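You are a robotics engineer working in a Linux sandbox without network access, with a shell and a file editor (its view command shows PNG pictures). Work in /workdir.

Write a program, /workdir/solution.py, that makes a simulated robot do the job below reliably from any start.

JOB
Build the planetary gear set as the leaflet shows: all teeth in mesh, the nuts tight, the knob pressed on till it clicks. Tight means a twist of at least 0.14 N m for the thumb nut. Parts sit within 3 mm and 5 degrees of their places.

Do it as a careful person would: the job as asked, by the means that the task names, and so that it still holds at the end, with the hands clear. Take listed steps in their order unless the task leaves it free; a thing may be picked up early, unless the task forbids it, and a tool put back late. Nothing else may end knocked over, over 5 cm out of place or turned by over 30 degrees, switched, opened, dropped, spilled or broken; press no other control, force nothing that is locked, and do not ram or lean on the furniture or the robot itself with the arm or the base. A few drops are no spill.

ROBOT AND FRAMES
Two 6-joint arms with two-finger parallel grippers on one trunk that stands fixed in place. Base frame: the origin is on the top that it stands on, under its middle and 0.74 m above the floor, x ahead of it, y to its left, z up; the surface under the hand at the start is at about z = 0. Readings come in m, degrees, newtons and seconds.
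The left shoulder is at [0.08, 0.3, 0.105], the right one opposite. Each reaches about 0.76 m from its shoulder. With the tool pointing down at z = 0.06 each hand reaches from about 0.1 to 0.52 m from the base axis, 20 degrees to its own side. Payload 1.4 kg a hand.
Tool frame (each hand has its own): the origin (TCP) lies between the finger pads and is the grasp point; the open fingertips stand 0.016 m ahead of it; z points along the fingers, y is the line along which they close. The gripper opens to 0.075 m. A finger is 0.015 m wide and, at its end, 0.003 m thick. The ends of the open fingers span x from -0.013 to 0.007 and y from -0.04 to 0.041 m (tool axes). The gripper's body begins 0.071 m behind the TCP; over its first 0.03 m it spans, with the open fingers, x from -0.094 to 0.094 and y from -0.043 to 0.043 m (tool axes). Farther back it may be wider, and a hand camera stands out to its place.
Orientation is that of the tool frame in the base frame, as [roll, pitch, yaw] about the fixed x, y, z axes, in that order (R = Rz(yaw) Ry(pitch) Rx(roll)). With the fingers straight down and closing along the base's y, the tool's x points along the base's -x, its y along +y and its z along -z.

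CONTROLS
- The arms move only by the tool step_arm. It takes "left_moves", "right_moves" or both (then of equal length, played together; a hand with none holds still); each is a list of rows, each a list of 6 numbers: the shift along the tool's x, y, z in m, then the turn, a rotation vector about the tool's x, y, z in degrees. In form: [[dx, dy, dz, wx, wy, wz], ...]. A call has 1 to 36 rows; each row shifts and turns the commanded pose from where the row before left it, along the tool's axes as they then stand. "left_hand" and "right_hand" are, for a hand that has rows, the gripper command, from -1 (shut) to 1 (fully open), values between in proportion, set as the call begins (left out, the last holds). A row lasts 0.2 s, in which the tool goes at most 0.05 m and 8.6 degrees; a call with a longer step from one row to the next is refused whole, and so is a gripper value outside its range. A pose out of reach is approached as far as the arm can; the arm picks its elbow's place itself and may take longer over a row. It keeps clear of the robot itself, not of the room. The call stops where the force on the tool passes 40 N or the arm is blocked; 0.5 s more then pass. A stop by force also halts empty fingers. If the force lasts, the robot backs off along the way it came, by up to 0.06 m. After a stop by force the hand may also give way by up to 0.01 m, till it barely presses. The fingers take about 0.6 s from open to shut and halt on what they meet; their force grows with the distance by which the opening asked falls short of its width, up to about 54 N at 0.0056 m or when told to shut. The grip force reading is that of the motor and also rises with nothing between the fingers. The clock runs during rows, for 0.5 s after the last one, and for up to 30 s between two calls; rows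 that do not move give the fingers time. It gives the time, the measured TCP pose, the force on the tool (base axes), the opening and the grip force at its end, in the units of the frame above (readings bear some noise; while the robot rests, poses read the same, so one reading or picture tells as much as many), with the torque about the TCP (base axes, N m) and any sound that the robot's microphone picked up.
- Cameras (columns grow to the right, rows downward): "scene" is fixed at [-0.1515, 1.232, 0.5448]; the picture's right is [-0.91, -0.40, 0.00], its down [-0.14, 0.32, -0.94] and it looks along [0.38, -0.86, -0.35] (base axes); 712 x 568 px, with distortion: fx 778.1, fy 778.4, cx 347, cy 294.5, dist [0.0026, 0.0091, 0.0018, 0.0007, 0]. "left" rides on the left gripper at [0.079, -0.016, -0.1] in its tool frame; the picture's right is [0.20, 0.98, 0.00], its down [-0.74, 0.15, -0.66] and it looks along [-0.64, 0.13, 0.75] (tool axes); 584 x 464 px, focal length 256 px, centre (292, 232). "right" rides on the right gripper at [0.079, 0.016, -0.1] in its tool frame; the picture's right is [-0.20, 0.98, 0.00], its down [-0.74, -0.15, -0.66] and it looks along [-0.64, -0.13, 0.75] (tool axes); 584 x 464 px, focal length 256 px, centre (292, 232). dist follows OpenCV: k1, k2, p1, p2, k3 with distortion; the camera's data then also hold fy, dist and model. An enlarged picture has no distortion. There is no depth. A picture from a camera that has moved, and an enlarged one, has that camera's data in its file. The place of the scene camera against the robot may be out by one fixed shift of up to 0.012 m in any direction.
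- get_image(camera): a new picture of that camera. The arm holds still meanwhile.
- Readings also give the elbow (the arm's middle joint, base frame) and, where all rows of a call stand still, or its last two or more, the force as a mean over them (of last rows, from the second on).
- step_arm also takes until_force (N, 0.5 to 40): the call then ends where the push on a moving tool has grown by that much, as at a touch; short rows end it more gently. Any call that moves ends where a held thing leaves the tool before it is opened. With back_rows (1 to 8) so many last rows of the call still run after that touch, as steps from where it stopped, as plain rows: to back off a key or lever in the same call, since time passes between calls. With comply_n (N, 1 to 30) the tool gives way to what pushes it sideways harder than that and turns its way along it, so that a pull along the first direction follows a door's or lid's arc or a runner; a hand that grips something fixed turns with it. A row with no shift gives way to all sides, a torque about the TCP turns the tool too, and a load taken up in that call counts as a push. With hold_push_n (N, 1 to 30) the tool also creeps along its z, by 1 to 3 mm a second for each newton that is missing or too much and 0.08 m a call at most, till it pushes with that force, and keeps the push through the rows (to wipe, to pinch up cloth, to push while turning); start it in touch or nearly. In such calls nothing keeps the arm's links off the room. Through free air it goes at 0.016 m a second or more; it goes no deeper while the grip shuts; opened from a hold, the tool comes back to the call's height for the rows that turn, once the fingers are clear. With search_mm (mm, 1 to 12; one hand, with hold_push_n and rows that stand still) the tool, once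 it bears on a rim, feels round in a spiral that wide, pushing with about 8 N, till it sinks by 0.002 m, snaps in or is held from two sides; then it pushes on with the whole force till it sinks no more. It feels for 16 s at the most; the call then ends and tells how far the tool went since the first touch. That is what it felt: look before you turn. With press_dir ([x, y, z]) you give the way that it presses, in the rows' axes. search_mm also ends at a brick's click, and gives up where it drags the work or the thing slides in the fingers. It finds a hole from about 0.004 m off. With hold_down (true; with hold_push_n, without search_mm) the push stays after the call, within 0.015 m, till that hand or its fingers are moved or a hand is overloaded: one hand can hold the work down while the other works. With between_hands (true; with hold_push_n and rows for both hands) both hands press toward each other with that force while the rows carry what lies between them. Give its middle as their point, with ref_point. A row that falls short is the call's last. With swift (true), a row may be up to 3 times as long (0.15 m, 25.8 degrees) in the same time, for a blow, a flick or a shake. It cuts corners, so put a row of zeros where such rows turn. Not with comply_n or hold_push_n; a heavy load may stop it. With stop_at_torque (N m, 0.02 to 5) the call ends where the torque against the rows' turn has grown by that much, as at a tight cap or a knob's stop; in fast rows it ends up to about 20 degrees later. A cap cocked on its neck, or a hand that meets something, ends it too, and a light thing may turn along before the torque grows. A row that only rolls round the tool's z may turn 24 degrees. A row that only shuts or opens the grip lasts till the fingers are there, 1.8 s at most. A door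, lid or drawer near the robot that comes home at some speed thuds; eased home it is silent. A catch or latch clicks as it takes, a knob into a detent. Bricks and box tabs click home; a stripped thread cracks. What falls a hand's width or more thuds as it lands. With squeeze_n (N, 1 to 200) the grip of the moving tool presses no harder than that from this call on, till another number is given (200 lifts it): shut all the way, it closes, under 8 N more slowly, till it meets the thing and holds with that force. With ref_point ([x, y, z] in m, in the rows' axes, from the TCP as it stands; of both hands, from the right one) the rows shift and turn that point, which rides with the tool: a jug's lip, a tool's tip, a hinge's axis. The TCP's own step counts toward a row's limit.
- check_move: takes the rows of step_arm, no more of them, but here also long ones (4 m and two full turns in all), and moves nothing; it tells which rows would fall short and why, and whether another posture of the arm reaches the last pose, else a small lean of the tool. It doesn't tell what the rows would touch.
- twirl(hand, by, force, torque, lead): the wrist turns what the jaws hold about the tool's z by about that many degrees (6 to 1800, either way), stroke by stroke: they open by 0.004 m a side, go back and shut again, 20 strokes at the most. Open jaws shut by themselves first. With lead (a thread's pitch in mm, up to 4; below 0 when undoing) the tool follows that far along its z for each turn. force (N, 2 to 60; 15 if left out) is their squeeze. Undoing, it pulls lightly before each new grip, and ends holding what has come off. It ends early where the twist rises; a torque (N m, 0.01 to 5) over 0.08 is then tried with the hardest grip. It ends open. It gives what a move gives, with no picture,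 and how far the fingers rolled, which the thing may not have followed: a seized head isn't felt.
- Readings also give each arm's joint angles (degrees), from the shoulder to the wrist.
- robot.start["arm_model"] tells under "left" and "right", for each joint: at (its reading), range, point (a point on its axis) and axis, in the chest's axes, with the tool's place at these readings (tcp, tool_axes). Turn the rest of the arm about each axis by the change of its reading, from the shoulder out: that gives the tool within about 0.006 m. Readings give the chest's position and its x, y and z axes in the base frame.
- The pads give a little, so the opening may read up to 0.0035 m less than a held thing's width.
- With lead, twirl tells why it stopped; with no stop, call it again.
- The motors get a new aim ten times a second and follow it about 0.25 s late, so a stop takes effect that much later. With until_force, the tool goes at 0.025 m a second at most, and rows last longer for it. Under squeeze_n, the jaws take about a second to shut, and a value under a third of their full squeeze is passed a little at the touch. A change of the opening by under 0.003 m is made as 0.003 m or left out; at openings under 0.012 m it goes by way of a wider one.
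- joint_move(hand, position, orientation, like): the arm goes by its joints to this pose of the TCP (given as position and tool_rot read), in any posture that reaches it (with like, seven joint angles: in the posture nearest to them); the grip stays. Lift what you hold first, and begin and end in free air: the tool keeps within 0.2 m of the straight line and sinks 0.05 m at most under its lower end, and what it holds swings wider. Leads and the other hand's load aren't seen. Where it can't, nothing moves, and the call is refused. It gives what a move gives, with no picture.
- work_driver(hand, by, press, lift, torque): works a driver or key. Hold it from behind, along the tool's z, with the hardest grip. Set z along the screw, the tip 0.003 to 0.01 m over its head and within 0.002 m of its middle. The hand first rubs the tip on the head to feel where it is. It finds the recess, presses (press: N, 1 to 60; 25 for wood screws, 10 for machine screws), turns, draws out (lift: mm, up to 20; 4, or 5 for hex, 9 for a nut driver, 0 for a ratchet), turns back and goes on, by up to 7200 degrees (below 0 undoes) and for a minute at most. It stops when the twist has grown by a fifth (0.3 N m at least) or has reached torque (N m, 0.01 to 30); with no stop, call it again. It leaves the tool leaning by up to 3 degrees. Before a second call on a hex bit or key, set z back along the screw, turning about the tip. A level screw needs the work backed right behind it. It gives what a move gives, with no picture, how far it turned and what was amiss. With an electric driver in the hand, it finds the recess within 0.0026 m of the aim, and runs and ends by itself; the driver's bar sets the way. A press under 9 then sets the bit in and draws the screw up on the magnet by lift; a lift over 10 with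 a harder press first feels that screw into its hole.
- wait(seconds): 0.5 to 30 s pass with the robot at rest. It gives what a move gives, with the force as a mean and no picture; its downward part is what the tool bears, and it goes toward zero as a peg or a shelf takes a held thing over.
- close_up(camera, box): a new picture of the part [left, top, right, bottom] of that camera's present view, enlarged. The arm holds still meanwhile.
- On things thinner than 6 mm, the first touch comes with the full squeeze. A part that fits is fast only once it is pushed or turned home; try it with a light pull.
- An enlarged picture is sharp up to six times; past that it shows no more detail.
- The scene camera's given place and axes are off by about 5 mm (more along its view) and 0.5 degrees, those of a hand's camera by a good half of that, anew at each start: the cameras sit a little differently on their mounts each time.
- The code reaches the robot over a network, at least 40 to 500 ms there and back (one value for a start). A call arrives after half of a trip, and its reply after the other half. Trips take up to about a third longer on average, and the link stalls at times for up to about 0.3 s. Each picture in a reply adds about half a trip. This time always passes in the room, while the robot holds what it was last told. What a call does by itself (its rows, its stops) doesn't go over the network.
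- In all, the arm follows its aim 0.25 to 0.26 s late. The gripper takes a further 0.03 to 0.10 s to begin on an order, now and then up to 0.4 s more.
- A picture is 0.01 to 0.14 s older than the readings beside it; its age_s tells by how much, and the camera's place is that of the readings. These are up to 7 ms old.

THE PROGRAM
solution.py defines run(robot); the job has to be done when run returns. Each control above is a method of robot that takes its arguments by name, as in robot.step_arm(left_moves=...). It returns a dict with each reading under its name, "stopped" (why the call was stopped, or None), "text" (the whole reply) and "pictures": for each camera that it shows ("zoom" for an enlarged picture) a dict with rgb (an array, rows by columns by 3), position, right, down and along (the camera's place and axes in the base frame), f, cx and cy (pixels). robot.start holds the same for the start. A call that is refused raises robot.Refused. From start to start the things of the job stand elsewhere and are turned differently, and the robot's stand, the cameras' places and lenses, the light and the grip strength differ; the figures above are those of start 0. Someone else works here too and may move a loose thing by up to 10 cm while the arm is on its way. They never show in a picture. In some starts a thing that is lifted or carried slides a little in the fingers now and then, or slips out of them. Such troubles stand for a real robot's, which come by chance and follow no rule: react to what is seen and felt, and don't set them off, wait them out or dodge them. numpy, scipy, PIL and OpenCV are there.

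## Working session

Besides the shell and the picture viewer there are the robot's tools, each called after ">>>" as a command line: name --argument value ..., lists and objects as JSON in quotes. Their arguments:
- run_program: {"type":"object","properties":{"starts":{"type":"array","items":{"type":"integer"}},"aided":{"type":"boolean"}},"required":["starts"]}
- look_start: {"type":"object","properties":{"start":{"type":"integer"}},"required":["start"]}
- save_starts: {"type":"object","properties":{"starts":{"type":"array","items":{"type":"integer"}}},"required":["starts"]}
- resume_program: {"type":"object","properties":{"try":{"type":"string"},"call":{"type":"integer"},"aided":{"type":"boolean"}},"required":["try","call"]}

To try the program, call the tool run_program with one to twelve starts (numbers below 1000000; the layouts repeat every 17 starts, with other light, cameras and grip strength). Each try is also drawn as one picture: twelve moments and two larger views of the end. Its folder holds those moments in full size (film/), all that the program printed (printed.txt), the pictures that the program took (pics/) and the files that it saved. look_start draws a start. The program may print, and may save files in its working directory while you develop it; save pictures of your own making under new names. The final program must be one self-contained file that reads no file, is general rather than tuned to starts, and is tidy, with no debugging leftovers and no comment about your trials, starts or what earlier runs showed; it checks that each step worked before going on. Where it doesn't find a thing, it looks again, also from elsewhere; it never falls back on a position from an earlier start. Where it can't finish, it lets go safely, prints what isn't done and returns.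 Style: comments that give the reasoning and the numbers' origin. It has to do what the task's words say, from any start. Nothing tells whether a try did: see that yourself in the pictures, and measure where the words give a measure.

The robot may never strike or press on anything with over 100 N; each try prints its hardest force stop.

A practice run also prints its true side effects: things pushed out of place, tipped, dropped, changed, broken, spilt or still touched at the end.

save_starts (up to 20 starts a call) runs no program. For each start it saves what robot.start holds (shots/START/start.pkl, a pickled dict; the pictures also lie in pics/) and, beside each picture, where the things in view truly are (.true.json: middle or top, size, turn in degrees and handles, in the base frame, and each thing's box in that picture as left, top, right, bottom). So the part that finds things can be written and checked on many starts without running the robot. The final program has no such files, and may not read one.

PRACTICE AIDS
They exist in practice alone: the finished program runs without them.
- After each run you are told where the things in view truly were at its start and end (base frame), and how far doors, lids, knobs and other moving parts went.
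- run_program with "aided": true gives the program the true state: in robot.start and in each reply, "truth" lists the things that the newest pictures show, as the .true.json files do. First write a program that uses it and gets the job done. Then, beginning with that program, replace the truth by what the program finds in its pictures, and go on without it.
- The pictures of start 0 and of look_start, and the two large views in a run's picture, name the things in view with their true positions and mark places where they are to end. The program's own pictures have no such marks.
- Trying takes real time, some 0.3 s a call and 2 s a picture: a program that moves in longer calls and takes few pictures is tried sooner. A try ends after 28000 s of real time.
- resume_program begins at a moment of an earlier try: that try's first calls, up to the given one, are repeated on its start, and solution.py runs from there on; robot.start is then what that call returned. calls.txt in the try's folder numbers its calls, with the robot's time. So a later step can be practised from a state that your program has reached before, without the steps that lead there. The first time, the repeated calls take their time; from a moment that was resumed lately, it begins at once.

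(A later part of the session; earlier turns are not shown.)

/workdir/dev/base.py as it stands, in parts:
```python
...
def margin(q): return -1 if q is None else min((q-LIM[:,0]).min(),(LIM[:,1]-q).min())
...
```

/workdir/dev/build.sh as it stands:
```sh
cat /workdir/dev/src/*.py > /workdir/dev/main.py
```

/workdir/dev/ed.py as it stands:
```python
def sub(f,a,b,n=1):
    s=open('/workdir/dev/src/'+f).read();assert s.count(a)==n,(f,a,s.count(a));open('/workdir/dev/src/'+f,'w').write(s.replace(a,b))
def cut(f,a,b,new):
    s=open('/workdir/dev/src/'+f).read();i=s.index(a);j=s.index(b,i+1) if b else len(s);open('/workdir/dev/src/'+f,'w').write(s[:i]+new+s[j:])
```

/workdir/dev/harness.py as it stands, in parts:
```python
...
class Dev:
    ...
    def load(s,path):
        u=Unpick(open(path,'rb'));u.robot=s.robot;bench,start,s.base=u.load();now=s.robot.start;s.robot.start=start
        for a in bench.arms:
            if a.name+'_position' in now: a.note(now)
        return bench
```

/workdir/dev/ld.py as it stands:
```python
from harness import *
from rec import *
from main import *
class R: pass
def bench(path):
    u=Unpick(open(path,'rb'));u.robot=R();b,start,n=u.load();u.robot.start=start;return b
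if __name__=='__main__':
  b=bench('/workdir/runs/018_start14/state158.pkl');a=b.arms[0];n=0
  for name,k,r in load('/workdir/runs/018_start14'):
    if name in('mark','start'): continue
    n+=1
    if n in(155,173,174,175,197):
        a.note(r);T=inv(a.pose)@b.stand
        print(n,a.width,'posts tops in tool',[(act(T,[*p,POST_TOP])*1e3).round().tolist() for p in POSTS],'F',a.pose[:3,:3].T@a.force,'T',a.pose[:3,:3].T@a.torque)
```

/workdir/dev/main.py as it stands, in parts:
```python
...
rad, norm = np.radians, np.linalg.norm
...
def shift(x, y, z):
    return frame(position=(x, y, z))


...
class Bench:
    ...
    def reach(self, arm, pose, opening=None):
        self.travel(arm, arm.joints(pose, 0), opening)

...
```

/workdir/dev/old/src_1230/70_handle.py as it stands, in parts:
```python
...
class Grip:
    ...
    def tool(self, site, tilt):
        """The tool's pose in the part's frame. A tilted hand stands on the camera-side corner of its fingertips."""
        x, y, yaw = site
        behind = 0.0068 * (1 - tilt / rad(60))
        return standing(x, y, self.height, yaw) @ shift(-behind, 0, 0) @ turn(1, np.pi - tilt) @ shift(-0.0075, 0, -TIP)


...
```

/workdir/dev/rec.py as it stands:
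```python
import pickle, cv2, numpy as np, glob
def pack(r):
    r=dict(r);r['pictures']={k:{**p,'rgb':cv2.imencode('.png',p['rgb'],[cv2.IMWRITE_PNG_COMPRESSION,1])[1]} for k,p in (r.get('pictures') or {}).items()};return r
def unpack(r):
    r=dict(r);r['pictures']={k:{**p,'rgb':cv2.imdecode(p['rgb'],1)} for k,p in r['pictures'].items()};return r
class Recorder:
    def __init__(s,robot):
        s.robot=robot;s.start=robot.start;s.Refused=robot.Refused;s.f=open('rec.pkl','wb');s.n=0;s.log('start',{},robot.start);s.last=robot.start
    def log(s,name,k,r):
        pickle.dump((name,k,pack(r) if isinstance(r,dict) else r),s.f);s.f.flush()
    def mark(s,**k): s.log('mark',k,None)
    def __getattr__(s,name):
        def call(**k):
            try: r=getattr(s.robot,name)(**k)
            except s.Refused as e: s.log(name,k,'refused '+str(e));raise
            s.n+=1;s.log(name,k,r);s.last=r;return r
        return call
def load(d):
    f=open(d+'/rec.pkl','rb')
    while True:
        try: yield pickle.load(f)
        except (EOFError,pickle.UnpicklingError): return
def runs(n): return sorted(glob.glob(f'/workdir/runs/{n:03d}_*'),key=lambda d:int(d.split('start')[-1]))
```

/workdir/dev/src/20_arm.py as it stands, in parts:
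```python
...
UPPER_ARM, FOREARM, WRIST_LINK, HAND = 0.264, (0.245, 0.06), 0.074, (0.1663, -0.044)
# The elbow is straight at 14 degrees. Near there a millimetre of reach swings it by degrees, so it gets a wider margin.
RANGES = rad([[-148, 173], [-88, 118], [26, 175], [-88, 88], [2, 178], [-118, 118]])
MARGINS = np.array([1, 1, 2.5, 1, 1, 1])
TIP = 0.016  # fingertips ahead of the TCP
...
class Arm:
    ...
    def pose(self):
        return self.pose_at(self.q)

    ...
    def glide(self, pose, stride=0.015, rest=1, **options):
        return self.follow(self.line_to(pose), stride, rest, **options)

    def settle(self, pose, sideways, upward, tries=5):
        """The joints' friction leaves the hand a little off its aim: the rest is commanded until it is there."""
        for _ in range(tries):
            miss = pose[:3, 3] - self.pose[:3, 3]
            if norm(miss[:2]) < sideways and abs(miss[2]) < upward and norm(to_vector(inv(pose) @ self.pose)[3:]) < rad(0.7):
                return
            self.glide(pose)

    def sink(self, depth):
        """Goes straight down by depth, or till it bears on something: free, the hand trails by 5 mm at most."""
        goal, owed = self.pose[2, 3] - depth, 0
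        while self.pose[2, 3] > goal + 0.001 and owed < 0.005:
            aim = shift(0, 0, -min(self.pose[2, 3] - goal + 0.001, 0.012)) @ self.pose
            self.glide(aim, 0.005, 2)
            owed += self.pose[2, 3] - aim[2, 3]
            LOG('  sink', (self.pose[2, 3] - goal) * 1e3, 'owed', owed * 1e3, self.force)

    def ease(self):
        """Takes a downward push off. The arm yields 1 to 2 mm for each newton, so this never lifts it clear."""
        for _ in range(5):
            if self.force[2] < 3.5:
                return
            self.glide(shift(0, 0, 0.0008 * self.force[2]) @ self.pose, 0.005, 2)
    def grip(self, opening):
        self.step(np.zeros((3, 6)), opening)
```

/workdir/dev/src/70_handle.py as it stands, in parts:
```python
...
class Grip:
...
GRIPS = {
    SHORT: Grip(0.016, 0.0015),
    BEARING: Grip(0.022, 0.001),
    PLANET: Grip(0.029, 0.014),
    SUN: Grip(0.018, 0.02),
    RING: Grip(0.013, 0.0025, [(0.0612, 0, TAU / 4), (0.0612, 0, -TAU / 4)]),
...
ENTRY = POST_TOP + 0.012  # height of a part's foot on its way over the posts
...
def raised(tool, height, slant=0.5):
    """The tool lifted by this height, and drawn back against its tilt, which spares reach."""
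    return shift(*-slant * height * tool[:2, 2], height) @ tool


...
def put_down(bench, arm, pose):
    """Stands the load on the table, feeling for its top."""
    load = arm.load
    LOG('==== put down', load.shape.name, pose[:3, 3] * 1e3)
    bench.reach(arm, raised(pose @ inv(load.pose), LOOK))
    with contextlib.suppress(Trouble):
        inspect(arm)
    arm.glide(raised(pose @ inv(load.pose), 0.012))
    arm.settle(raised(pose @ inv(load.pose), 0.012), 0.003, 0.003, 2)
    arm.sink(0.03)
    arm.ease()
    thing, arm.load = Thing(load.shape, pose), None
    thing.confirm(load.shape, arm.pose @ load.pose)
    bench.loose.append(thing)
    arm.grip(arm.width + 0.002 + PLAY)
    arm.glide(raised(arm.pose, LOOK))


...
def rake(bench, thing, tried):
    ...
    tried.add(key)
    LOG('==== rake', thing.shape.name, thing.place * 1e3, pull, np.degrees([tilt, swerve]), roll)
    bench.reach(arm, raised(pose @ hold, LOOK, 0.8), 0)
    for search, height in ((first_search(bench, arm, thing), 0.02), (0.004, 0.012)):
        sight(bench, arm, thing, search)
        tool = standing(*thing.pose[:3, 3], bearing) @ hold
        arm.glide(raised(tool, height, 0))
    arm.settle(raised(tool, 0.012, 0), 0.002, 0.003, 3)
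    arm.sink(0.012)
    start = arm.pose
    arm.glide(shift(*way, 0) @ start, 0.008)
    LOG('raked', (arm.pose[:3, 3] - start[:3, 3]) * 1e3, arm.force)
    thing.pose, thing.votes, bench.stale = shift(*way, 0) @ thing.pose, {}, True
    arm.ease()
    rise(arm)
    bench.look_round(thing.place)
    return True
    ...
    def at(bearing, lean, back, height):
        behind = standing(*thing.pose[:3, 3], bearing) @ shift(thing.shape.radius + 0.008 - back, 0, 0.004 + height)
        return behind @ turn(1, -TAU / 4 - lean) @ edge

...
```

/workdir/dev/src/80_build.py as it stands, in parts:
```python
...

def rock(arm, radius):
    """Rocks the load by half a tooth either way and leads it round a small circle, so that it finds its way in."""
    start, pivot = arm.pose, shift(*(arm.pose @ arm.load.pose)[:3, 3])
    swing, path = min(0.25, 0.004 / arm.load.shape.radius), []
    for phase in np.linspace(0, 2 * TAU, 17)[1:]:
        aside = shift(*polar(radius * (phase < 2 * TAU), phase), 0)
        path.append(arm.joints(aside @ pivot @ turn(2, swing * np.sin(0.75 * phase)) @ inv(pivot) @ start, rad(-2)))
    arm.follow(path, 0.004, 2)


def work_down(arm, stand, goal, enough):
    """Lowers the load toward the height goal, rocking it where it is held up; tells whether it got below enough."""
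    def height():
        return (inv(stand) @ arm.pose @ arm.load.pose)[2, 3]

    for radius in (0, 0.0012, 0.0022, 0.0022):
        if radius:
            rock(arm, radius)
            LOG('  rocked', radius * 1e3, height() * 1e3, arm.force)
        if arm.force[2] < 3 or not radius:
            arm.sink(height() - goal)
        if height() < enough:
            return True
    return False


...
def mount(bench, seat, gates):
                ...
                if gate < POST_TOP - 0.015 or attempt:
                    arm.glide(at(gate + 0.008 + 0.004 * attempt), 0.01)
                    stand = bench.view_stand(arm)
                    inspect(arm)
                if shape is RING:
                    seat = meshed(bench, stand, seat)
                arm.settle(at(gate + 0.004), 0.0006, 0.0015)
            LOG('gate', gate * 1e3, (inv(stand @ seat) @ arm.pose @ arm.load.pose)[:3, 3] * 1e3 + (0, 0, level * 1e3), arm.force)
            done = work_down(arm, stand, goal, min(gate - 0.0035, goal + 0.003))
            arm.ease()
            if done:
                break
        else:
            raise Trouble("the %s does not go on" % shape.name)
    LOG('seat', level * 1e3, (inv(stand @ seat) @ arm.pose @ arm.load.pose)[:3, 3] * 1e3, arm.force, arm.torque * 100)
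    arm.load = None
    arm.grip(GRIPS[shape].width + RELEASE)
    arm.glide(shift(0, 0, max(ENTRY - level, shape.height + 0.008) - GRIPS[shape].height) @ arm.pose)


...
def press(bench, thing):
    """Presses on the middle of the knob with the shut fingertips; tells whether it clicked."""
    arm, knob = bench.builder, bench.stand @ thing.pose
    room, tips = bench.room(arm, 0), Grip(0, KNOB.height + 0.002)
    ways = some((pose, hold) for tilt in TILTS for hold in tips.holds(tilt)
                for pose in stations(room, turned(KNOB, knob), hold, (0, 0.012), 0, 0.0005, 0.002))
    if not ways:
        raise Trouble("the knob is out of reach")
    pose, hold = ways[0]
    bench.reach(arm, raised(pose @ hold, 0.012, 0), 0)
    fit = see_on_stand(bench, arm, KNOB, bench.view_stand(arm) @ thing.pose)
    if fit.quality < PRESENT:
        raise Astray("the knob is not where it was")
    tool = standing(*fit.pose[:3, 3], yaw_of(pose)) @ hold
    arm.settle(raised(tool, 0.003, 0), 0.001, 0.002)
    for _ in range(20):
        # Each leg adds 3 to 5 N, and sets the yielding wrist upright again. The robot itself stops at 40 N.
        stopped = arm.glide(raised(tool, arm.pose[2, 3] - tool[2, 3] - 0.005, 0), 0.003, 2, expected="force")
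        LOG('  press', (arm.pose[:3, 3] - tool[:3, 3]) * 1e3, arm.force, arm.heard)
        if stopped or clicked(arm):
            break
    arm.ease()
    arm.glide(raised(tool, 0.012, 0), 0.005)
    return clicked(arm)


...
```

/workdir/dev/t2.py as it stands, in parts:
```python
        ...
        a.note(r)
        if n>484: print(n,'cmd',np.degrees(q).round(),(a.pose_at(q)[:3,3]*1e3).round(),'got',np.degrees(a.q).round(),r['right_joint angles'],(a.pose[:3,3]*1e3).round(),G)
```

```bash
cd /workdir/dev; cat src/40_vision.py src/45_blobs.py
```

```text
# ---------------------------------------------------------------- pictures and edge fitting

# Brightness, red against green, and yellow against blue: an edge may show in any of them.
CHANNELS = np.array([[0.3, 0.5, 0.2], [0.7, -0.7, 0], [0.35, 0.35, -0.7]], np.float32).T


class Picture:
    """A hand camera's picture. Its place follows from the joint readings, so it improves with the calibration."""

    def __init__(self, arm, shot):
        self.arm, self.rgb, self.width = arm, shot["rgb"], arm.width
        self.f, self.centre = shot["f"], np.array([shot["cx"], shot["cy"]]) - 0.5
        self.size = np.array(self.rgb.shape[1::-1])
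        q = inverse(arm.side, camera_frame(shot) @ inv(arm.given_mount))
        self.q = arm.q if q is None else q

    @property
    def tool(self):
        return self.arm.pose_at(self.q)

    @property
    def camera(self):
        return self.tool @ self.arm.mount

    def pixels(self, seen):
        """Pixels of points in the camera's frame."""
        return self.f * seen[..., :2] / np.maximum(seen[..., 2:], 1e-3) + self.centre

    def project(self, points):
        return self.pixels(act(inv(self.camera), points))

    def ground(self, pixels, z=0.0):
        """Where the rays of these pixels meet the level z."""
        camera, pixels = self.camera, np.asarray(pixels, float)
        rays = np.concatenate([(pixels - self.centre) / self.f, np.ones_like(pixels[..., :1])], -1) @ camera[:3, :3].T
        return camera[:3, 3] + rays * (z - camera[2, 3]) / np.minimum(rays[..., 2:], -1e-3)

    def contains(self, pixels, border=2):
        return ((pixels > border) & (pixels < self.size - 1 - border)).all(-1)

    def silhouette(self, body):
        mask, view = np.zeros(self.rgb.shape[:2], np.uint8), inv(self.camera)
        for corners in body.corners:
            pixels = np.clip(self.pixels(act(view, corners)), -4000, 4000)
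            cv2.fillConvexPoly(mask, cv2.convexHull(np.round(pixels * 16).astype(np.int32)), 1, shift=4)
        return mask


def photograph(arm, points):
    """The hand camera's view, enlarged round these points (by 6 at most, past which it gains no detail).

    A picture is older than its readings, so it is taken again if the arm had not come to rest.
    """
    whole = Picture(arm, arm.robot.start["pictures"][arm.name])
    for _ in range(4):
        pixels = np.clip(whole.pixels(act(inv(arm.camera), points)), 0, whole.size)
        half = whole.size / 2 * np.clip((np.ptp(pixels, axis=0) / whole.size).max(), 1 / 6, 0.99)
        middle = np.clip((pixels.min(0) + pixels.max(0)) / 2, half, whole.size - half)
        box = np.r_[middle - half, middle + half].astype(int).tolist()
        picture = Picture(arm, arm.robot.close_up(camera=arm.name, box=box)["pictures"]["zoom"])
        drift, arm.q = norm((picture.tool - arm.pose)[:3, 3]), picture.q
        if drift < 0.002:
            break
    return picture


def overview(arm):
    """The upper half of the hand camera's view, which the fingers leave free, at twice the size."""
    tiles = [arm.robot.close_up(camera=arm.name, box=[x, 0, x + 292, 232])["pictures"]["zoom"] for x in (0, 292)]
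    return Picture(arm, {**tiles[0], "rgb": np.hstack([tile["rgb"] for tile in tiles])})


def surroundings(shape, pose, margin):
    """Points that a picture has to hold in order to show the shape with this margin."""
    outline = circle(shape.radius + margin)
    return act(pose, np.vstack([lifted(outline, 0), lifted(outline, shape.height)]))


def sample(image, pixels):
    return cv2.remap(image, pixels.astype(np.float32), None, cv2.INTER_LINEAR, borderMode=cv2.BORDER_REPLICATE)


def edge_candidates(image, pixels, normals, reach):
    """Offsets and strengths of the three strongest edges along each normal."""
    offsets = np.arange(-reach - 2, reach + 3.0)
    track = pixels[:, None] + offsets[:, None] * normals[:, None]
    sideways = (normals[:, ::-1] * [1, -1])[:, None]
    profile = sum(sample(image, track + k * sideways) for k in (-1.2, 0, 1.2)) / 3
    slope = norm(profile[:, 2:] - profile[:, :-2], axis=2) / 2
    before, here, after = slope[:, :-2], slope[:, 1:-1], slope[:, 2:]
    strength = np.where((here >= before) & (here > after), here, 0)
    place = offsets[2:-2] + 0.5 * (before - after) / np.minimum(before - 2 * here + after, -1e-6)
    best = np.argsort(-strength, 1)[:, :3]
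    strength = np.take_along_axis(strength, best, 1)
    return np.where(strength > 0, np.take_along_axis(place, best, 1), 99), strength


def best_shift(image, pixels, normals, reach):
    """The shift in the picture that lays the model's edges on the most edges of like direction."""
    stride = max(1, reach // 14)
    smooth = cv2.GaussianBlur(image, (0, 0), 0.6 * stride)
    gx, gy = cv2.Sobel(smooth, -1, 1, 0), cv2.Sobel(smooth, -1, 0, 1)
    weight = 1 / ((gx * gx + gy * gy).sum(2) + (40 / stride) ** 2)
    direction = np.dstack([(gx * gx - gy * gy).sum(2) * weight, 2 * (gx * gy).sum(2) * weight])
    steps = np.arange(-reach, reach + 1, stride)
    shifts = np.stack(np.meshgrid(steps, steps), -1).reshape(-1, 2)
    found = cv2.remap(direction, (pixels[:, None] + shifts).astype(np.float32), None, cv2.INTER_NEAREST)
    wanted = np.c_[normals[:, 0] ** 2 - normals[:, 1] ** 2, 2 * normals[:, 0] * normals[:, 1]]
    return shifts[(found * wanted[:, None]).sum(2).mean(0).argmax()]


class Fit:
    """Moves a shape from a guessed pose until its edges lie on those of a picture.

    doubt gives the guess's standard deviations along and about its own axes; search and reach (metres)
    bound the first sideways search and the edge search; cover holds whatever may hide the shape.
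    quality is the share of the visible edge points that found an edge, count their number.
    """

    def __init__(self, picture, shape, guess, doubt, cover=(), search=0.0, reach=0.002):
        self.picture, self.shape = picture, shape
        self.cover = [] if cover is None else list(cover) + hand_groups(picture.tool, picture.width)
        self.seen = first = inv(picture.camera) @ guess
        self.quality = self.count = 0
        image = cv2.GaussianBlur(picture.rgb.astype(np.float32), (0, 0), 0.8) @ CHANNELS
        scale = picture.f / max(first[2, 3], 0.05)
        if search:
            points, pixels, normals = self.visible_edges()
            if len(points) < 12:
                return
            self.seen = shift(*best_shift(image, pixels, normals, int(search * scale)) / scale, 0) @ first
        prior = np.diag(1 / np.square(doubt))
        for span in np.geomspace(np.clip(reach * scale, 4, 24), 3, 3).round().astype(int):
            points, pixels, normals = self.visible_edges()
            if len(points) < 12:
                return
            offsets, strength = edge_candidates(image, pixels, normals, span)
            trust = strength ** 2.5 / (strength ** 2 + 25) / 4
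            for spread in np.geomspace(span / 2, max(span / 6, 0.8), 5):
                seen = act(self.seen, points)
                misses = offsets - ((picture.pixels(seen) - pixels) * normals).sum(1)[:, None]
                weights = trust * np.exp(-0.5 * (misses / spread) ** 2)
                weights /= weights.sum(1, keepdims=True) + 0.1
                push = picture.f / seen[:, 2:] * np.c_[normals, -(normals * seen[:, :2]).sum(1) / seen[:, 2]]
                push = push @ self.seen[:3, :3]
                slopes = np.c_[push, np.cross(points, push)] / (2 * spread)
                self.information = (slopes.T * weights.sum(1)) @ slopes
                pull = slopes.T @ (weights * misses).sum(1) / (2 * spread) - prior @ to_vector(inv(first) @ self.seen)
                self.seen = self.seen @ to_pose(np.linalg.solve(self.information + prior, pull))
        self.points, self.support = points, weights.sum(1)
        self.quality, self.count = np.mean(self.support > 0.5), len(points)

    @property
    def pose(self):
        return self.picture.camera @ self.seen

    def visible_edges(self):
        """The edge points in view: in the shape's frame, as pixels, and their normals in the picture."""
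        picture, pose = self.picture, self.pose
        edges = self.shape.edges(inv(self.seen)[:3, 3])
        edges = edges[picture.contains(picture.pixels(act(self.seen, edges[:, :3])))]
        body = Body((self.shape.screens, pose), *self.cover)
        edges = edges[~body.hides(act(pose, edges[:, :3]), picture.camera[:3, 3])]
        pixels = picture.pixels(act(self.seen, edges[:, :3]))
        along = picture.pixels(act(self.seen, edges[:, :3] + 1e-4 * edges[:, 3:])) - pixels
        return edges[:, :3], pixels, along[:, ::-1] * [1, -1] / (norm(along, axis=1)[:, None] + 1e-12)


PRESENT = 0.45  # a part that is there fits with a quality of 0.55 to 1, one that isn't with 0.35 at most


def outline_ring(picture, guess, doubt):
    """The ring's rough pose, from how far the largest teal patch extends in each direction."""
    teal = (log_colours(picture.rgb)[..., 0] < -0.3).astype(np.uint8)
    patches = cv2.findContours(cv2.morphologyEx(teal, cv2.MORPH_OPEN, np.ones((3, 3))), cv2.RETR_EXTERNAL, cv2.CHAIN_APPROX_SIMPLE)[0]
    if not patches:
        return guess
    pixels, ways = max(patches, key=cv2.contourArea)[:, 0], circle(1, 36)
    ways = ways[picture.contains(pixels[(pixels @ ways.T).argmax(0)], 3)]
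    rims = np.vstack([lifted(circle(RING.radius, 90), z) for z in (0, RING.height)])

    def misses(x):
        extent = (picture.project(act(guess @ to_pose(x), rims)) @ ways.T).max(0)
        return np.r_[(extent - (pixels @ ways.T).max(0)) / 3, x / doubt]

    return guess @ to_pose(least_squares(misses, np.zeros(6), x_scale=doubt, loss="soft_l1").x)


def fit_any_turn(picture, shape, guess, doubt, cover=(), search=0.0):
    """The best fit from first guesses whose teeth or lobes stand 3 mm apart."""
    count = int(np.clip(np.ceil(shape.period * shape.radius / 0.003), 1, 12))
    starts = [(guess, search)]
    if shape is RING:  # a slight lean puts its rim so far off that the edges would be mixed up
        starts.append((outline_ring(picture, guess, doubt), 0.0))
    fits = [Fit(picture, shape, pose @ turn(2, wrap(k / count, 1) * shape.period), doubt, cover, first)
            for pose, first in starts for k in range(count)]
    return max(fits, key=lambda fit: fit.quality)


def leeway(shape, place, lean):
    """The doubt about a part's pose: of its place, of its lean, and of its turn if that shows."""
    return [place] * 3 + [lean + 0.3 * shape.radius] * 2 + [0.2 if shape.period else 1e-4]

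# ---------------------------------------------------------------- finding things on the wood
# Colours are logarithms of ratios (red/green, green/blue) and of brightness, taken relative to the
# wood around: that cancels each camera's cast and exposure, and most shadows.


def log_colours(rgb):
    red, green, blue = np.log(cv2.GaussianBlur(rgb.astype(np.float32), (0, 0), 0.8) + 8).transpose(2, 0, 1)
    return np.dstack([red - green, green - blue, green])


def wood_tint(pictures):
    """The commonest warm colour in these pictures."""
    colours = np.vstack([log_colours(picture.rgb[::6, ::6]).reshape(-1, 3) for picture in pictures])
    warm = colours[(colours[:, 0] + colours[:, 1] > 0.33) & (colours[:, 2] > 4.2)]
    return np.median(warm, 0)


def hull_of(mask):
    corners = cv2.findNonZero(mask.astype(np.uint8))
    return mask if corners is None else cv2.fillConvexPoly(np.zeros(mask.shape, np.uint8), cv2.convexHull(corners), 1) > 0


class Blobs:
    """Splits a picture into bare wood and patches of other colours."""

    def __init__(self, picture, tint):
        self.picture = picture
        colours = log_colours(picture.rgb) - tint.astype(np.float32)
        small = cv2.resize(colours, None, fx=1 / 8, fy=1 / 8, interpolation=cv2.INTER_AREA)
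        woody = ((np.abs(small - (0, 0, 0.1)) < (0.09, 0.14, 0.7)).all(2)).astype(np.float32)[..., None]
        spread = np.clip(picture.f / 250, 2, 8)
        around = cv2.GaussianBlur(small * woody, (0, 0), spread) / (cv2.GaussianBlur(woody, (0, 0), spread)[..., None] + 0.02)
        self.colours = colours - cv2.resize(around, tuple(picture.size))
        red, yellow, light = self.colours.transpose(2, 0, 1)
        self.hues = {"red": red > 0.35, "yellow": (yellow > 0.35) & (red < 0.35), "teal": red < -0.45}
        other = (red + yellow < -0.15) | (light < -0.62) | (red > 0.35) | (yellow > 0.35)
        hand = picture.silhouette(Body(*hand_groups(picture.tool, picture.width)))
        self.clear = cv2.dilate(hand, np.ones((3, 3)), iterations=int(picture.f / 30)) == 0
        self.other = cv2.morphologyEx(other.astype(np.uint8), cv2.MORPH_CLOSE, np.ones((3, 3))) & self.clear
        self.wood = self.clear & (self.other == 0)
        self.border = cv2.erode(self.clear.astype(np.uint8), np.ones((3, 3)), borderValue=0) == 0
        self.pale = red + yellow < -0.08

    def outlines(self, mask):
        """Filled masks of the patches that are no smaller than a spacer and no larger than the stand."""
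        for contour in cv2.findContours(mask, cv2.RETR_EXTERNAL, cv2.CHAIN_APPROX_SIMPLE)[0]:
            if len(contour) > 4:
                footprint = self.picture.ground(contour[:, 0])[:, :2].astype(np.float32)
                if 0.7e-4 < cv2.contourArea(footprint) < 0.045 and norm(footprint - self.picture.arm.base, axis=1).max() < 1:
                    yield cv2.drawContours(np.zeros_like(self.other), [contour], 0, 1, -1) > 0

    def pieces(self, neck):
        """Things that touch make one patch. This gives the pieces that it falls into at necks narrower than neck."""
        contours = cv2.findContours(self.other, cv2.RETR_EXTERNAL, cv2.CHAIN_APPROX_SIMPLE)[0]
        filled = cv2.drawContours(np.zeros_like(self.other), contours, -1, 1, -1)
        ground = self.picture.ground(np.dstack(np.indices(filled.shape)[::-1]))
        radius = self.picture.f * neck / 2 / np.minimum(act(inv(self.picture.camera), ground)[..., 2], 0.9)
        cores = cv2.distanceTransform(filled, cv2.DIST_L2, 5) > radius
        distance, labels = cv2.distanceTransformWithLabels((~cores).astype(np.uint8), cv2.DIST_L2, 5)
        wholes = cv2.connectedComponents(filled)[1]
        pairs = np.unique(np.c_[wholes[cores], labels[cores]], axis=0)
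        for whole, label in pairs:
            if np.count_nonzero(pairs[:, 0] == whole) > 1:
                yield from self.outlines(((wholes == whole) & (labels == label) & (distance < 1.5 * radius)).astype(np.uint8))

    def candidates(self, patch):
        """The kinds that a patch of this colour may be."""
        coloured = (self.other[patch] > 0).sum()
        for hue, mask in self.hues.items():
            if mask[patch].sum() > 0.45 * coloured:
                return [shape for shape in KIT if shape.colour == hue]
        light = np.median(self.colours[patch][:, 2])
        return [STAND, CARRIER, BEARING] + [SHORT, NUT] * bool(light < -0.45) + [LONG] * bool(light > -0.5)

    def matches(self, patch, shape, lean=0.0):
        """Lays the shape's outline on the patch at each heading that matters; yields their overlap (0 to 1) and the pose."""
        picture, rest = self.picture, shape.lying(lean) if lean else np.eye(4)
        if shape is CARRIER:
            patch = patch & (self.other > 0)
        if shape is RING:
            patch = hull_of(patch) & self.clear
        rows, columns = np.nonzero(patch)
        body = Body((shape.solids, rest))
        level = (body.bottom + body.top) / 2
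        middle = picture.ground([columns.mean(), rows.mean()], level)
        yaws = {STAND: range(0, 90, 10), CARRIER: range(0, 120, 12)}.get(shape, range(0, 360, 12) if 0 < lean < np.pi else [0])
        for yaw in rad(yaws):
            place = middle[:2]
            for _ in range(4 if shape in (STAND, RING) else 2):
                outline = picture.silhouette(Body((shape.solids, standing(*place, 0, yaw) @ rest))) > 0
                outline = (hull_of(outline) if shape is RING else outline) & self.clear
                moments = cv2.moments(outline.astype(np.uint8), True)
                if not 0.35 < moments["m00"] / len(rows) < 3:
                    return
                centre = np.array([moments["m10"], moments["m01"]]) / moments["m00"]
                place = place + (middle - picture.ground(centre, level))[:2]
            common = np.count_nonzero(outline & patch)
            yield common / (moments["m00"] + len(rows) - common), standing(*place, 0, yaw) @ rest

    def guesses(self, patch, shapes, falls=False):
        """Overlap, pose and shape for each way in which one of these shapes may make this patch, the best first."""
        trials = [(patch, shape, shape) for shape in shapes]
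        if LONG in shapes:  # its flank mirrors the wood: it may show as only a little paler, or not at all
            near = cv2.dilate(patch.astype(np.uint8), np.ones((3, 3)), iterations=int(np.sqrt(patch.sum()) / 2)) > 0
            trials.append((patch | self.pale & near, LONG, LONG))
            if np.percentile(self.colours[patch][:, 2], 60) > 0:
                trials.append((patch, LONG_TOP, LONG))
        found = [(*match, shape) for mask, model, shape in trials for lean in rad([0] + FALLS.get(model, []) * falls)
                 for match in self.matches(mask, model, lean)]
        return sorted(found, key=lambda guess: -guess[0])

    def share_in_view(self, shape, pose):
        pixels = self.picture.project(act(pose, np.vstack([solid.points for solid in shape.solids])))
        inside = pixels[self.picture.contains(pixels, 4)].astype(int)
        return self.clear[inside[:, 1], inside[:, 0]].sum() / len(pixels)

    def things(self):
        """Shape, pose and overlap of what the patches most likely are. Only large things may be partly out of view."""
        patches = [(patch, 0.5) for patch in self.outlines(self.other)]
        for patch, least in patches + [(piece, 0.72) for neck in (0.011, 0.02) for piece in self.pieces(neck)]:
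            cut = (patch & self.border).any()
            shapes = [shape for shape in self.candidates(patch) if not cut or shape in (STAND, RING)]
            for overlap, pose, shape in self.guesses(patch, shapes)[:1]:
                if overlap > max(least, 0.7 * cut) and self.share_in_view(shape, pose) > 0.45:
                    yield shape, pose, overlap

    def identify(self, place):
        """The fit of whichever small part is at this place in a close picture, upright or fallen; None if none fits."""
        near = self.picture.silhouette(Body(([prism(circle(0.015, 16, place), 0, 0.02)], np.eye(4)))) > 0
        fits = []
        for patch in (patch for patch in self.outlines(self.other) if (patch & near).any()):
            guesses = self.guesses(patch, [shape for shape in self.candidates(patch) if shape in FALLS], True)
            tried = []
            for overlap, pose, shape in guesses:
                if overlap > 0.75 * guesses[0][0] and not any(shape is kind and pose[:3, 2] @ axis > 0.95 for kind, axis in tried):
                    tried.append((shape, pose[:3, 2]))
                    fit = fit_any_turn(self.picture, shape, pose, leeway(shape, 0.005, 0.15), search=0.003)
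                    fits.append(Fit(self.picture, shape, fit.pose, leeway(shape, 0.005, 0.15)))
        fits = [fit for fit in fits if fit.quality > 0.6 and abs(Body((fit.shape.solids, fit.pose)).bottom) < 0.012]
        return max(fits, key=lambda fit: fit.quality + 0.1 * (lean_of(fit.pose) < rad(45)), default=None)  # upright is likelier
```

```bash
cd /workdir/runs; grep -n "job 18" -A60 033_start79/log.txt | cut -c1-190 | head -90; cat ../dev/peek.py
```

```text
465:931 ######## job 18 knob t 1.64e+03 real 6.96e+03
466-931 ==== pick knob left [151.  514.4] r 0.233 tilt 0
467-933 sight knob [-2.3 -1.5  0.8] z 0.825 q0.93 n156 #202
468-935 sight knob [-0.1 -0.2  0.1] z 0.971 q0.90 n168 #203
469-937 at grasp [-0.1 -0.8 -0.5] [-0.4 -1.2 -0.6]
470-938 closed 41 [ 0.5 -0.8 -0.6] [-0.1  0.6  0.2]
471-940 held knob [-0.1  0.6 -0.2] lean 0.588 slid 0.865 [-0.1  0.6 -0.2] 0.612 q0.86 n156 #204
472-942 stand [ 0.8 -1.6  0.4 -0.9 -1.5  0.6] q0.87 n252 #205
473-943 held knob [ 0.  -0.1 -0. ] lean 0.149 slid 0.608 [-0.5  0.1  1.2] 1.74 q0.79 n156 #206
474-947 gate 63 [ 0.   0.3 67.7] [-1.   0.3 -0.8]
475-948   sink 1.44 owed 2.44 [ 0.8 -0.1  0.7]
476-949   sink -1.48 owed 1.96 [-0.3  0.3  0.7]
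477-949 gate 60 [-0.   1.8 55.5] [-0.3  0.3  0.7]
478-950   sink -0.919 owed 0.0805 [ 0.9 -0.7  2.5]
479-950 seat 53 [-0.3  1.3 -0.9] [ 0.9 -0.7  2.5] [ 1. -1.  2.]
480-953 stand [-0.4 -0.1  0.6 -1.4 -1.7  2.1] q0.90 n240 #207
481-954 seen knob [-0.1  0.9 -0.6] z 53.1 q0.90 n156 #208
482-956 stand [-0.   0.5  0.5 -1.2 -1.   0.6] q0.89 n263 #209
483-957 seen knob [ 1.5 -1.6 -2.8] z 50.8 q0.19 n137 #210
484-957 TROUBLE the knob is not where it was
485-960 look #211
486-960 found stand [ 0.6  1.   0.   0.   0.  -2.3] q0.74 n223 #212
487-962 stand [-0.7 -0.7  0.4  0.2 -1.3  3.4] q0.88 n256 #213
488-963 seen knob [ 1.2 -1.9 -0.6] z 52.9 q0.19 n140 #214
489-963 TROUBLE the knob is not where it was
490-966 look #215
491-966 found stand [ 0.6  1.7  0.   0.   0.  -2.5] q0.85 n267 #216
492-968 stand [-0.7 -1.9  0.   1.2 -1.8  2.2] q0.88 n253 #217
493-969 seen knob [-2.8 -2.1 -1.3] z 51.7 q0.15 n135 #218
494-969 TROUBLE the knob is not where it was
495-972 look #219
496-972 found stand [0.3 1.5 0.  0.  0.  0.4] q0.86 n230 #220
497-974 stand [ 0.5 -1.6  0.2  0.9 -1.7 -4.1] q0.89 n256 #221
498-975 seen knob [ 1.  -1.5 -0.8] z 52.5 q0.14 n139 #222
499-975 TROUBLE the knob is not where it was
500-978 look #223
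501-978 found stand [-0.4  1.   0.   0.   0.   4.6] q0.88 n259 #224
from ld import *
import glob
d=glob.glob('/workdir/runs/*'+sys.argv[1])[-1];lo,hi=int(sys.argv[2]),int(sys.argv[3]);n=0;want=sys.argv[4:] 
for name,k,r in load(d):
    if name=='start':
        R_=R();R_.start=r;arms={s:Arm(R_,s) for s in('left','right')} if 'left' in r['pictures'] else None;continue
    if name=='mark' or isinstance(r,str): continue
    n+=1
    if n>hi: break
    if name=='step_arm':
        s='left' if 'left_moves' in k else 'right';a=arms[s];p=forward(a.side,a.q)
        for row in k[s+'_moves']: p=p@to_pose(np.r_[row[:3],rad(row[3:])])
        a.note(r)
        if n>=lo: print(n,s,'t',r['t'],'rows',len(k[s+'_moves']),'pos',fmt(forward(a.side,a.q)[:3,3]*1e3),'miss',fmt((forward(a.side,a.q)-p)[:3,3]*1e3),'q',fmt(np.degrees(a.q).round()),'F',fmt(a.force),'w %.1f'%(a.width*1e3),r['stopped'] or '',r.get('heard') or '')
    elif n>=lo:
        tr=r.get('truth') or [];tr=tr if isinstance(tr,list) else [x for v in tr.values() for x in (v if isinstance(v,list) else [v])]
        print(n,name,[{kk:vv for kk,vv in t.items() if kk not in('size','box','handles')} for t in tr if isinstance(t,dict) and any(w in str(t.get('name',t)) for w in want)])
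```

```bash
cd /workdir/runs; grep -n "TROUBLE\|####" 033_start69/log.txt | cut -c1-140; cat ../dev/harness.py; cat ../dev/cmdp.py
```

```text
21:139 ######## job 0 short spacer t 131 real 414
42:181 ######## job 1 short spacer t 226 real 522
62:220 ######## job 2 short spacer t 262 real 643
82:245 ######## job 3 bearing t 294 real 717
101:273 ######## job 4 bearing t 328 real 811
108:283 TROUBLE the bearing slipped out
140:330 ######## job 5 bearing t 395 real 1.01e+03
159:355 ######## job 6 planet gear t 425 real 1.09e+03
176:379 ######## job 7 planet gear t 451 real 1.18e+03
194:402 ######## job 8 planet gear t 476 real 1.27e+03
220:438 ######## job 9 sun gear t 528 real 1.54e+03
244:472 ######## job 10 ring gear t 568 real 1.76e+03
330:712 ######## job 11 long spacer t 913 real 2.5e+03
349:739 ######## job 12 long spacer t 944 real 2.61e+03
368:762 ######## job 13 long spacer t 972 real 2.72e+03
387:789 TROUBLE the stand is not where it was
420:837 ######## job 14 carrier t 1.07e+03 real 3.17e+03
436:858 ######## job 15 thumb nut t 1.1e+03 real 3.21e+03
485:967 ######## job 16 thumb nut t 1.33e+03 real 4.78e+03
533:1069 ######## job 17 thumb nut t 1.56e+03 real 6.08e+03
582:1170 ######## job 18 knob t 1.79e+03 real 7.01e+03
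"""Development harness: records calls, logs fits, saves checkpoints for resume_program."""
import sys,os,pickle,time,traceback,io
sys.path.insert(0,'/workdir/dev')
import numpy as np,cv2
import main
from rec import Recorder
from sv import draw
class Pick(pickle.Pickler):
    def persistent_id(s,o):
        if isinstance(o,Recorder): return 'robot'
        if isinstance(o,main.Shape) and getattr(main,NAMES.get(id(o),''),None) is o: return NAMES[id(o)]
NAMES={id(v):k for k,v in vars(main).items() if isinstance(v,main.Shape)}
class Unpick(pickle.Unpickler):
    def persistent_load(s,p): return s.robot if p=='robot' else getattr(main,p)
def fmt(w):
    if isinstance(w,np.ndarray): return np.array2string(w,precision=1,suppress_small=True,max_line_width=200)
    if isinstance(w,(float,np.floating)): return '%.3g'%w
    return str(w)
class Dev:
    def __init__(s,robot):
        s.robot=Recorder(robot);s.log=open('log.txt','w');s.k=0;main.LOG=s.LOG;s.base=0;os.makedirs('fits',exist_ok=True);s.cpu=time.process_time()
    def LOG(s,*w,fit=None,picture=None):
        t='%d '%(s.robot.n+s.base)+' '.join(fmt(x) for x in w)
        if fit is not None or picture is not None:
            s.k+=1;name='fits/%03d_%s'%(s.k,str(w[0]).replace(' ','_'));im=None
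            for f in (fit if isinstance(fit,list) else [fit] if fit is not None else []):
                im=draw(f,1,im);t+=' q%.2f n%d'%(f.quality,f.count)
                s.robot.mark(what='fit',tag=w,shape=f.shape.name,seen=f.seen,f=f.picture.f,centre=f.picture.centre,quality=f.quality,tool=f.picture.tool,camera=f.picture.camera,width=f.picture.width,k=s.k)
            cv2.imwrite(name+'.jpg',(picture.rgb if im is None else im)[:,:,::-1],[cv2.IMWRITE_JPEG_QUALITY,92]);t+=' #%d'%s.k
        print(t,file=s.log,flush=True)
    def save(s,bench,**more):
        n=s.robot.n+s.base
        if hasattr(bench,'pictures'): keep,bench.pictures=bench.pictures,[]
        Pick(open('state%d.pkl'%n,'wb')).dump((bench,s.robot.start,n));s.LOG('checkpoint',n)
    def load(s,path):
        u=Unpick(open(path,'rb'));u.robot=s.robot;bench,start,s.base=u.load();now=s.robot.start;s.robot.start=start
        for a in bench.arms:
            if a.name+'_position' in now: a.note(now)
        return bench
from ld import *
import glob
d=glob.glob('/workdir/runs/*'+sys.argv[1])[-1];lo,hi=int(sys.argv[2]),int(sys.argv[3]);n=0
for name,k,r in load(d):
    if name=='start':
        R_=R();R_.start=r;arms={s:Arm(R_,s) for s in('left','right')};C={s:forward(a.side,a.q) for s,a in arms.items()};continue
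    if name=='mark' or isinstance(r,str): continue
    n+=1
    if n>hi: break
    if name=='step_arm':
        s='left' if 'left_moves' in k else 'right';a=arms[s]
        for row in k[s+'_moves']: C[s]=C[s]@to_pose(np.r_[row[:3],rad(row[3:])])
        a.note(r);q=inverse(a.side,C[s])
        if n>=lo: print(n,s,'cmd-read',fmt((C[s]-forward(a.side,a.q))[:3,3]*1e3),'q',fmt(np.degrees(a.q)),'dq',q is not None and fmt(np.degrees(q-a.q)),'F',fmt(a.force),r['stopped'] or '',[l for l in r['text'].split('\n') if 'short' in l or 'reach' in l or 'limit' in l])
```

```bash
cd /workdir/dev; sed -n 368,392p ../runs/033_start69/log.txt | cut -c1-170; python peek.py 033_start69 775 789 | cut -c1-200; python cmdp.py 033_start69 778 786 | sed 's/.*F //' | cut -c1-420; echo; python peek.py 033_start79 948 958 | cut -c1-200
```

```text
762 ######## job 13 long spacer t 972 real 2.72e+03
762 ==== pick long spacer right [ 437.1 -131. ] r 0.413 tilt 0
764 sight long spacer [-2.5 -1.2 -0.7] z -0.681 q0.73 n114 #166
766 sight long spacer [-0.   0.3  0.2] z -0.503 q0.63 n114 #167
768 at grasp [ 0.3 -0.1  0.5] [1.2 0.3 1. ]
769 closed 13.2 [ 0.5 -0.2  0.5] [-0.2  0.3  0.2]
771 held long spacer [-0.4 -0.3 -0.1] lean 1.22 slid 0.849 [-0.5 -0.3  0. ] 1.35 q0.84 n86 #168
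773 stand [ 1.1 -0.2  0.3 -0.4  1.1  2.4] q0.82 n288 #169
774 held long spacer [-0.1  0.1 -0.5] lean 1.63 slid 0.765 [-1.  -0.2 -0.2] 3.08 q0.66 n86 #170
779 gate 76 [-0.3  0.6 75.6] [ 0.2  0.1 -1.6]
780   sink 44.9 owed 10.2 [5.6 0.  4.7]
781   rocked 1.2 68.5 [-4.3  0.  -1.3]
782   sink 29.3 owed 1.84 [ 5.1 -0.   5. ]
783   sink 28.4 owed 12.8 [3.9 0.2 8.8]
784   rocked 2.2 48.1 [-4.6 -0.2  0. ]
785   sink 14.9 owed 7.72 [ 1.9 -0.7  5.7]
786   rocked 2.2 41.2 [-0.  -0.6  3.2]
788 stand [  1.8   1.7   1.2   0.4   0.5 -12.5] q0.20 n285 #171
789 stand [ 8.4  0.7  4.7  0.3 -1.5 10.8] q0.25 n310 #172
789 TROUBLE the stand is not where it was
790 ==== put down long spacer [ 300. -120.    0.]
792 held long spacer [ 1.   0.2 -0.2] lean 3.09 slid 0.86 [ 1.   0.2 -0. ] 3.28 q0.88 n86 #173
795   sink 20.7 owed 2.69 [-0.6 -0.4  0.8]
796   sink 18.6 owed 12.6 [1.3 1.6 7.9]
802 look #174
775 right t 987.1 rows 3 pos [ 483.1 -341.9  111.7] miss [10.6 -0.5 -2.5] q [ -3.  43.  48.  85.  90. -30.] F [-2.9 -0.4 -2.9] w 13.0  
776 right t 988.3 rows 3 pos [ 476.1 -341.1  109.3] miss [ 4.   0.3 -4.9] q [ -2.  42.  50.  85.  91. -30.] F [-2.2 -0.4 -1. ] w 13.0  
777 right t 989.0 rows 2 pos [ 476.2 -341.1  109.4] miss [ 4.1  0.3 -4.8] q [ -2.  43.  50.  86.  91. -30.] F [ 0.2 -1.1 -2.2] w 13.0  
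778 right t 989.9 rows 2 pos [ 470.9 -341.2  109.8] miss [-1.2  0.2 -4.4] q [ -2.  42.  51.  85.  91. -30.] F [6.7 0.6 1. ] w 13.0  
779 right t 990.6 rows 2 pos [ 471.3 -341.   109.9] miss [-0.8  0.4 -4.3] q [ -2.  42.  51.  85.  91. -30.] F [ 0.2  0.1 -1.6] w 13.0  
780 right t 992.2 rows 5 pos [ 465.2 -341.9  108.1] miss [-6.2 -0.9 10.2] q [ -2.  40.  55.  84.  91. -30.] F [5.6 0.  4.7] w 13.0  
781 right t 996.8 rows 20 pos [ 461.4 -339.1  102.5] miss [-3.8  2.8 -5.6] q [ -2.  40.  56.  84.  91. -30.] F [-4.3  0.  -1.3] w 13.0  
782 right t 998.4 rows 5 pos [ 461.3 -339.9   92.3] miss [-0.2 -0.8  1.8] q [ -2.  40.  59.  82.  91. -30.] F [ 5.1 -0.   5. ] w 13.0  
783 right t 999.9 rows 5 pos [ 461.4 -338.6   91.5] miss [ 0.1  1.3 11.2] q [ -2.  38.  61.  80.  91. -30.] F [3.9 0.2 8.8] w 13.0  
784 right t 1004.5 rows 20 pos [ 455.  -343.7   81.8] miss [-6.4 -5.1 -9.7] q [ -2.  39.  62.  80.  92. -31.] F [-4.6 -0.2  0. ] w 13.2  
785 right t 1006.0 rows 5 pos [ 453.3 -345.3   77.5] miss [-1.7 -1.6  7.7] q [ -2.  39.  64.  79.  92. -30.] F [ 1.9 -0.7  5.7] w 13.2  
786 right t 1010.6 rows 20 pos [ 458.8 -345.1   75.1] miss [ 5.5  0.2 -2.4] q [ -2.  39.  64.  77.  93. -31.] F [-0.  -0.6  3.2] w 13.0  
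787 right t 1013.0 rows 9 pos [ 480.5 -338.7  102.7] miss [  8.4   2.7 -19.5] q [ -3.  44.  49.  85.  89. -29.] F [-11.    0.9  -5.3] w 13.0  
788 close_up []
789 close_up []
[6.7 0.6 1. ]  ['right hand out of reach, approached as far as the arm can: row 1 (row 1: joint 4 at its end (1 is at the shoulder); short by 0.004 m and 1.0 degrees)']
[ 0.2  0.1 -1.6]  ['right hand out of reach, approached as far as the arm can: row 1 (row 1: joint 4 at its end (1 is at the shoulder); short by 0.004 m and 0.0 degrees)']
[5.6 0.  4.7]  []
[-4.3  0.  -1.3]  []
[ 5.1 -0.   5. ]  []
[3.9 0.2 8.8]  []
[-4.6 -0.2  0. ]  []
[ 1.9 -0.7  5.7]  []
[-0.  -0.6  3.2]  []

948 left t 1669.0 rows 5 pos [310.3 155.1 103.6] miss [ 0.8 -0.   2.5] q [30. 11. 97. 69. 91.  4.] F [ 0.8 -0.1  0.7] w 40.9  
949 left t 1670.4 rows 3 pos [310.8 155.1 100.7] miss [ 0.5  0.  -0.5] q [30. 11. 98. 68. 91.  4.] F [-0.3  0.3  0.7] w 40.9  
950 left t 1671.7 rows 3 pos [310.5 155.4  97.2] miss [-0.3  0.3  0. ] q [30. 11. 98. 68. 91.  4.] F [ 0.9 -0.7  2.5] w 40.9  
951 left t 1673.3 rows 3 pos [310.9 155.2  97.1] miss [ 0.4 -0.2 -0.1] q [30. 11. 98. 68. 91.  4.] F [ 0.1 -0.4  0.7] w 46.9  
952 left t 1674.6 rows 3 pos [309.8 156.3 111.2] miss [-0.9  1.  -5.3] q [30. 11. 96. 71. 91.  4.] F [ 0.3  0.  -0.2] w 46.9  
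953 close_up []
954 close_up []
955 left t 1677.1 rows 3 pos [309.9 154.4 126.6] miss [ 0.7 -1.1  2.5] q [30. 10. 93. 74. 91.  6.] F [-1.1  0.5 -1.4] w 0.0  
956 close_up []
957 close_up []
958 left t 1682.4 rows 16 pos [275.1 125.1 171. ] miss [-0.1  1.2 -0.3] q [ 57.  -2. 100.  79. 105. -78.] F [ 1.1 -1.2  1.1] w 0.0  
```

```bash
cd /workdir/dev; cat ld.py; cat > oor.py <<'E'
from ld import *
import glob,re
for d in sorted(glob.glob('/workdir/runs/'+sys.argv[1])):
    logs=[(int(l.split()[0]),l.strip()) for l in open(d+'/log.txt') if l.split()[0].isdigit() and ('####' in l or '====' in l or ' gate' in l)]
    n=0;out=[]
    for name,k,r in load(d):
        if name in('start','mark') or isinstance(r,str): continue
        n+=1
        if name=='step_arm' and 'out of reach' in r['text']:
            l=[l for l in r['text'].split('\n') if 'out of reach' in l][0]
            s='left' if 'left_moves' in k else 'right'
            ph=[t for m,t in logs if m<n];ph=' '.join(ph[-1].split()[1:5]) if ph else 'survey'
            why=set(re.findall(r'joint \d|stretched|robot itself|too far',l));sh=max(map(float,re.findall(r'short by ([\d.]+) m',l) or [0]))
            out.append('%d[%s|%s|%.0f|q4 %.0f]'%(n,ph.replace('======== ','').replace('==== ','')[:16],','.join(why) or l[60:110],sh*1e3,r[s+'_joint angles'][4]))
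    print(d[-7:],len(out),' '.join(out[:9]))
E
python oor.py '033_*' | cut -c1-420
cat ../runs/033_*/log.txt | grep " seat " | sed 's/\[/ /g;s/\]/ /g' | awk '{r=sqrt($4*$4+$5*$5); print r}' | sort -n | awk '{a[NR]=$1} END{print NR, a[int(NR*.5)],a[int(NR*.9)],a[int(NR*.97)],a[NR]}'
```

```text
from harness import *
from rec import *
from main import *
class R: pass
def bench(path):
    u=Unpick(open(path,'rb'));u.robot=R();b,start,n=u.load();u.robot.start=start;return b
if __name__=='__main__':
  b=bench('/workdir/runs/018_start14/state158.pkl');a=b.arms[0];n=0
  for name,k,r in load('/workdir/runs/018_start14'):
    if name in('mark','start'): continue
    n+=1
    if n in(155,173,174,175,197):
        a.note(r);T=inv(a.pose)@b.stand
        print(n,a.width,'posts tops in tool',[(act(T,[*p,POST_TOP])*1e3).round().tolist() for p in POSTS],'F',a.pose[:3,:3].T@a.force,'T',a.pose[:3,:3].T@a.torque)
start69 4 777[pick long spacer|joint 4|7|q4 85] 778[pick long spacer|joint 4|4|q4 85] 779[pick long spacer|joint 4|4|q4 86] 790[gate 76 [-0.3 0.|joint 4|11|q4 85]
start70 0 
start71 0 
start72 0 
start73 0 
start74 0 
start76 1 384[pick sun gear|ow 1 (row 1: the arm would meet the robot's body; |4|q4 55]
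start77 0 
start78 0 
start79 0 
start80 0 
start81 0 
228 0.8544 1.66433 1.9105 2.38537
```

```bash
cd /workdir/dev; cat > e1.py <<'E'
from ed import *
sub('20_arm.py','''# The elbow is straight at 14 degrees. Near there a millimetre of reach swings it by degrees, so it gets a wider margin.
RANGES = rad([[-148, 173], [-88, 118], [26, 175], [-88, 88], [2, 178], [-118, 118]])''',
'''# The elbow is straight at 14 degrees. Near there a millimetre of reach swings it by degrees, so it gets a wider margin.
# The wrist's pitch trails its command by 3 degrees, which it loses of its range.
RANGES = rad([[-148, 173], [-88, 118], [26, 175], [-85, 85], [2, 178], [-118, 118]])''')
sub('20_arm.py','''                return
            self.glide(pose)

    def sink(self, depth):
        """Goes straight down by depth, or till it bears on something: free, the hand trails by 5 mm at most."""
        goal, owed = self.pose[2, 3] - depth, 0
        while self.pose[2, 3] > goal + 0.001 and owed < 0.005:
            aim = shift(0, 0, -min(self.pose[2, 3] - goal + 0.001, 0.012)) @ self.pose
''','''                return
            self.glide(pose)
            if "out of reach" in self.reply["text"]:  # further corrections would pile up, and come out later all at once
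                return

    def kept_to(self, place):
        """The present pose, drawn back to within 2.5 mm of a place: a post may guide the hand, but not be dragged by it."""
        aside = self.pose[:2, 3] - place
        return shift(*-aside * (1 - 0.0025 / max(norm(aside), 0.0025)), 0) @ self.pose

    def sink(self, depth, place):
        """Goes down over a place by depth, or till it bears on something: free, the hand trails by 5 mm at most."""
        goal, owed = self.pose[2, 3] - depth, 0
        while self.pose[2, 3] > goal + 0.001 and owed < 0.005:
            aim = shift(0, 0, -min(self.pose[2, 3] - goal + 0.001, 0.012)) @ self.kept_to(place)
''')
sub('70_handle.py','arm.sink(0.03)','arm.sink(0.03, arm.pose[:2, 3])')
sub('70_handle.py','arm.sink(0.012)','arm.sink(0.012, tool[:2, 3])')
sub('80_build.py','''def rock(arm, radius):
    """Rocks the load by half a tooth either way and leads it round a small circle, so that it finds its way in."""
    start, pivot = arm.pose, shift(*(arm.pose @ arm.load.pose)[:3, 3])
''','''def rock(arm, start, radius):
    """Rocks the load by half a tooth either way and leads it round a small circle, so that it finds its way in."""
    pivot = shift(*(start @ arm.load.pose)[:3, 3])
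''')
sub('80_build.py','''def work_down(arm, stand, goal, enough):
    """Lowers the load toward the height goal, rocking it where it is held up; tells whether it got below enough."""''',
'''def work_down(arm, stand, place, goal, enough):
    """Lowers the hand over a place till its load is at the height goal, rocking it where it is held up.

    Tells whether it got below the height enough.
    """''')
sub('80_build.py','rock(arm, radius)\n','rock(arm, arm.kept_to(place), radius)\n')
sub('80_build.py','arm.sink(height() - goal)','arm.sink(height() - goal, place)')
sub('80_build.py','work_down(arm, stand, goal, min(','work_down(arm, stand, at(gate)[:2, 3], goal, min(')
sub('80_build.py','''    arm.glide(shift(0, 0, max(ENTRY - level, shape.height + 0.008) - GRIPS[shape].height) @ arm.pose)
''','''    arm.settle(shift(0, 0, max(ENTRY - level, shape.height + 0.012) - GRIPS[shape].height) @ arm.pose, 0.004, 0.004, 2)
''')
sub('80_build.py','''    bench.reach(arm, raised(pose @ hold, 0.012, 0), 0)
    fit =''','''    bench.reach(arm, raised(pose @ hold, 0.012, 0))
    arm.settle(raised(pose @ hold, 0.012, 0), 0.003, 0.003, 2)
    arm.grip(0)
    fit =''')
E
python e1.py; sh build.sh; cat fk.sh; grep -n "text" fake*.py | head
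```

```text
sh build.sh; (python fake.py "range(9)" $1 > f1.txt 2>&1 & python fake.py "range(9,17)" $1 > f2.txt 2>&1; wait); cat f1.txt f2.txt | grep -v 'screw\|put down' | sed 's/==== //; s/  */ /g' | cut -c1-130 | awk '/^==/{printf "\n%s ::",$0;next}{printf "%s;",$0}' | cut -c1-420
69:    import io,contextlib
70:    with contextlib.redirect_stdout(io.StringIO()):
```

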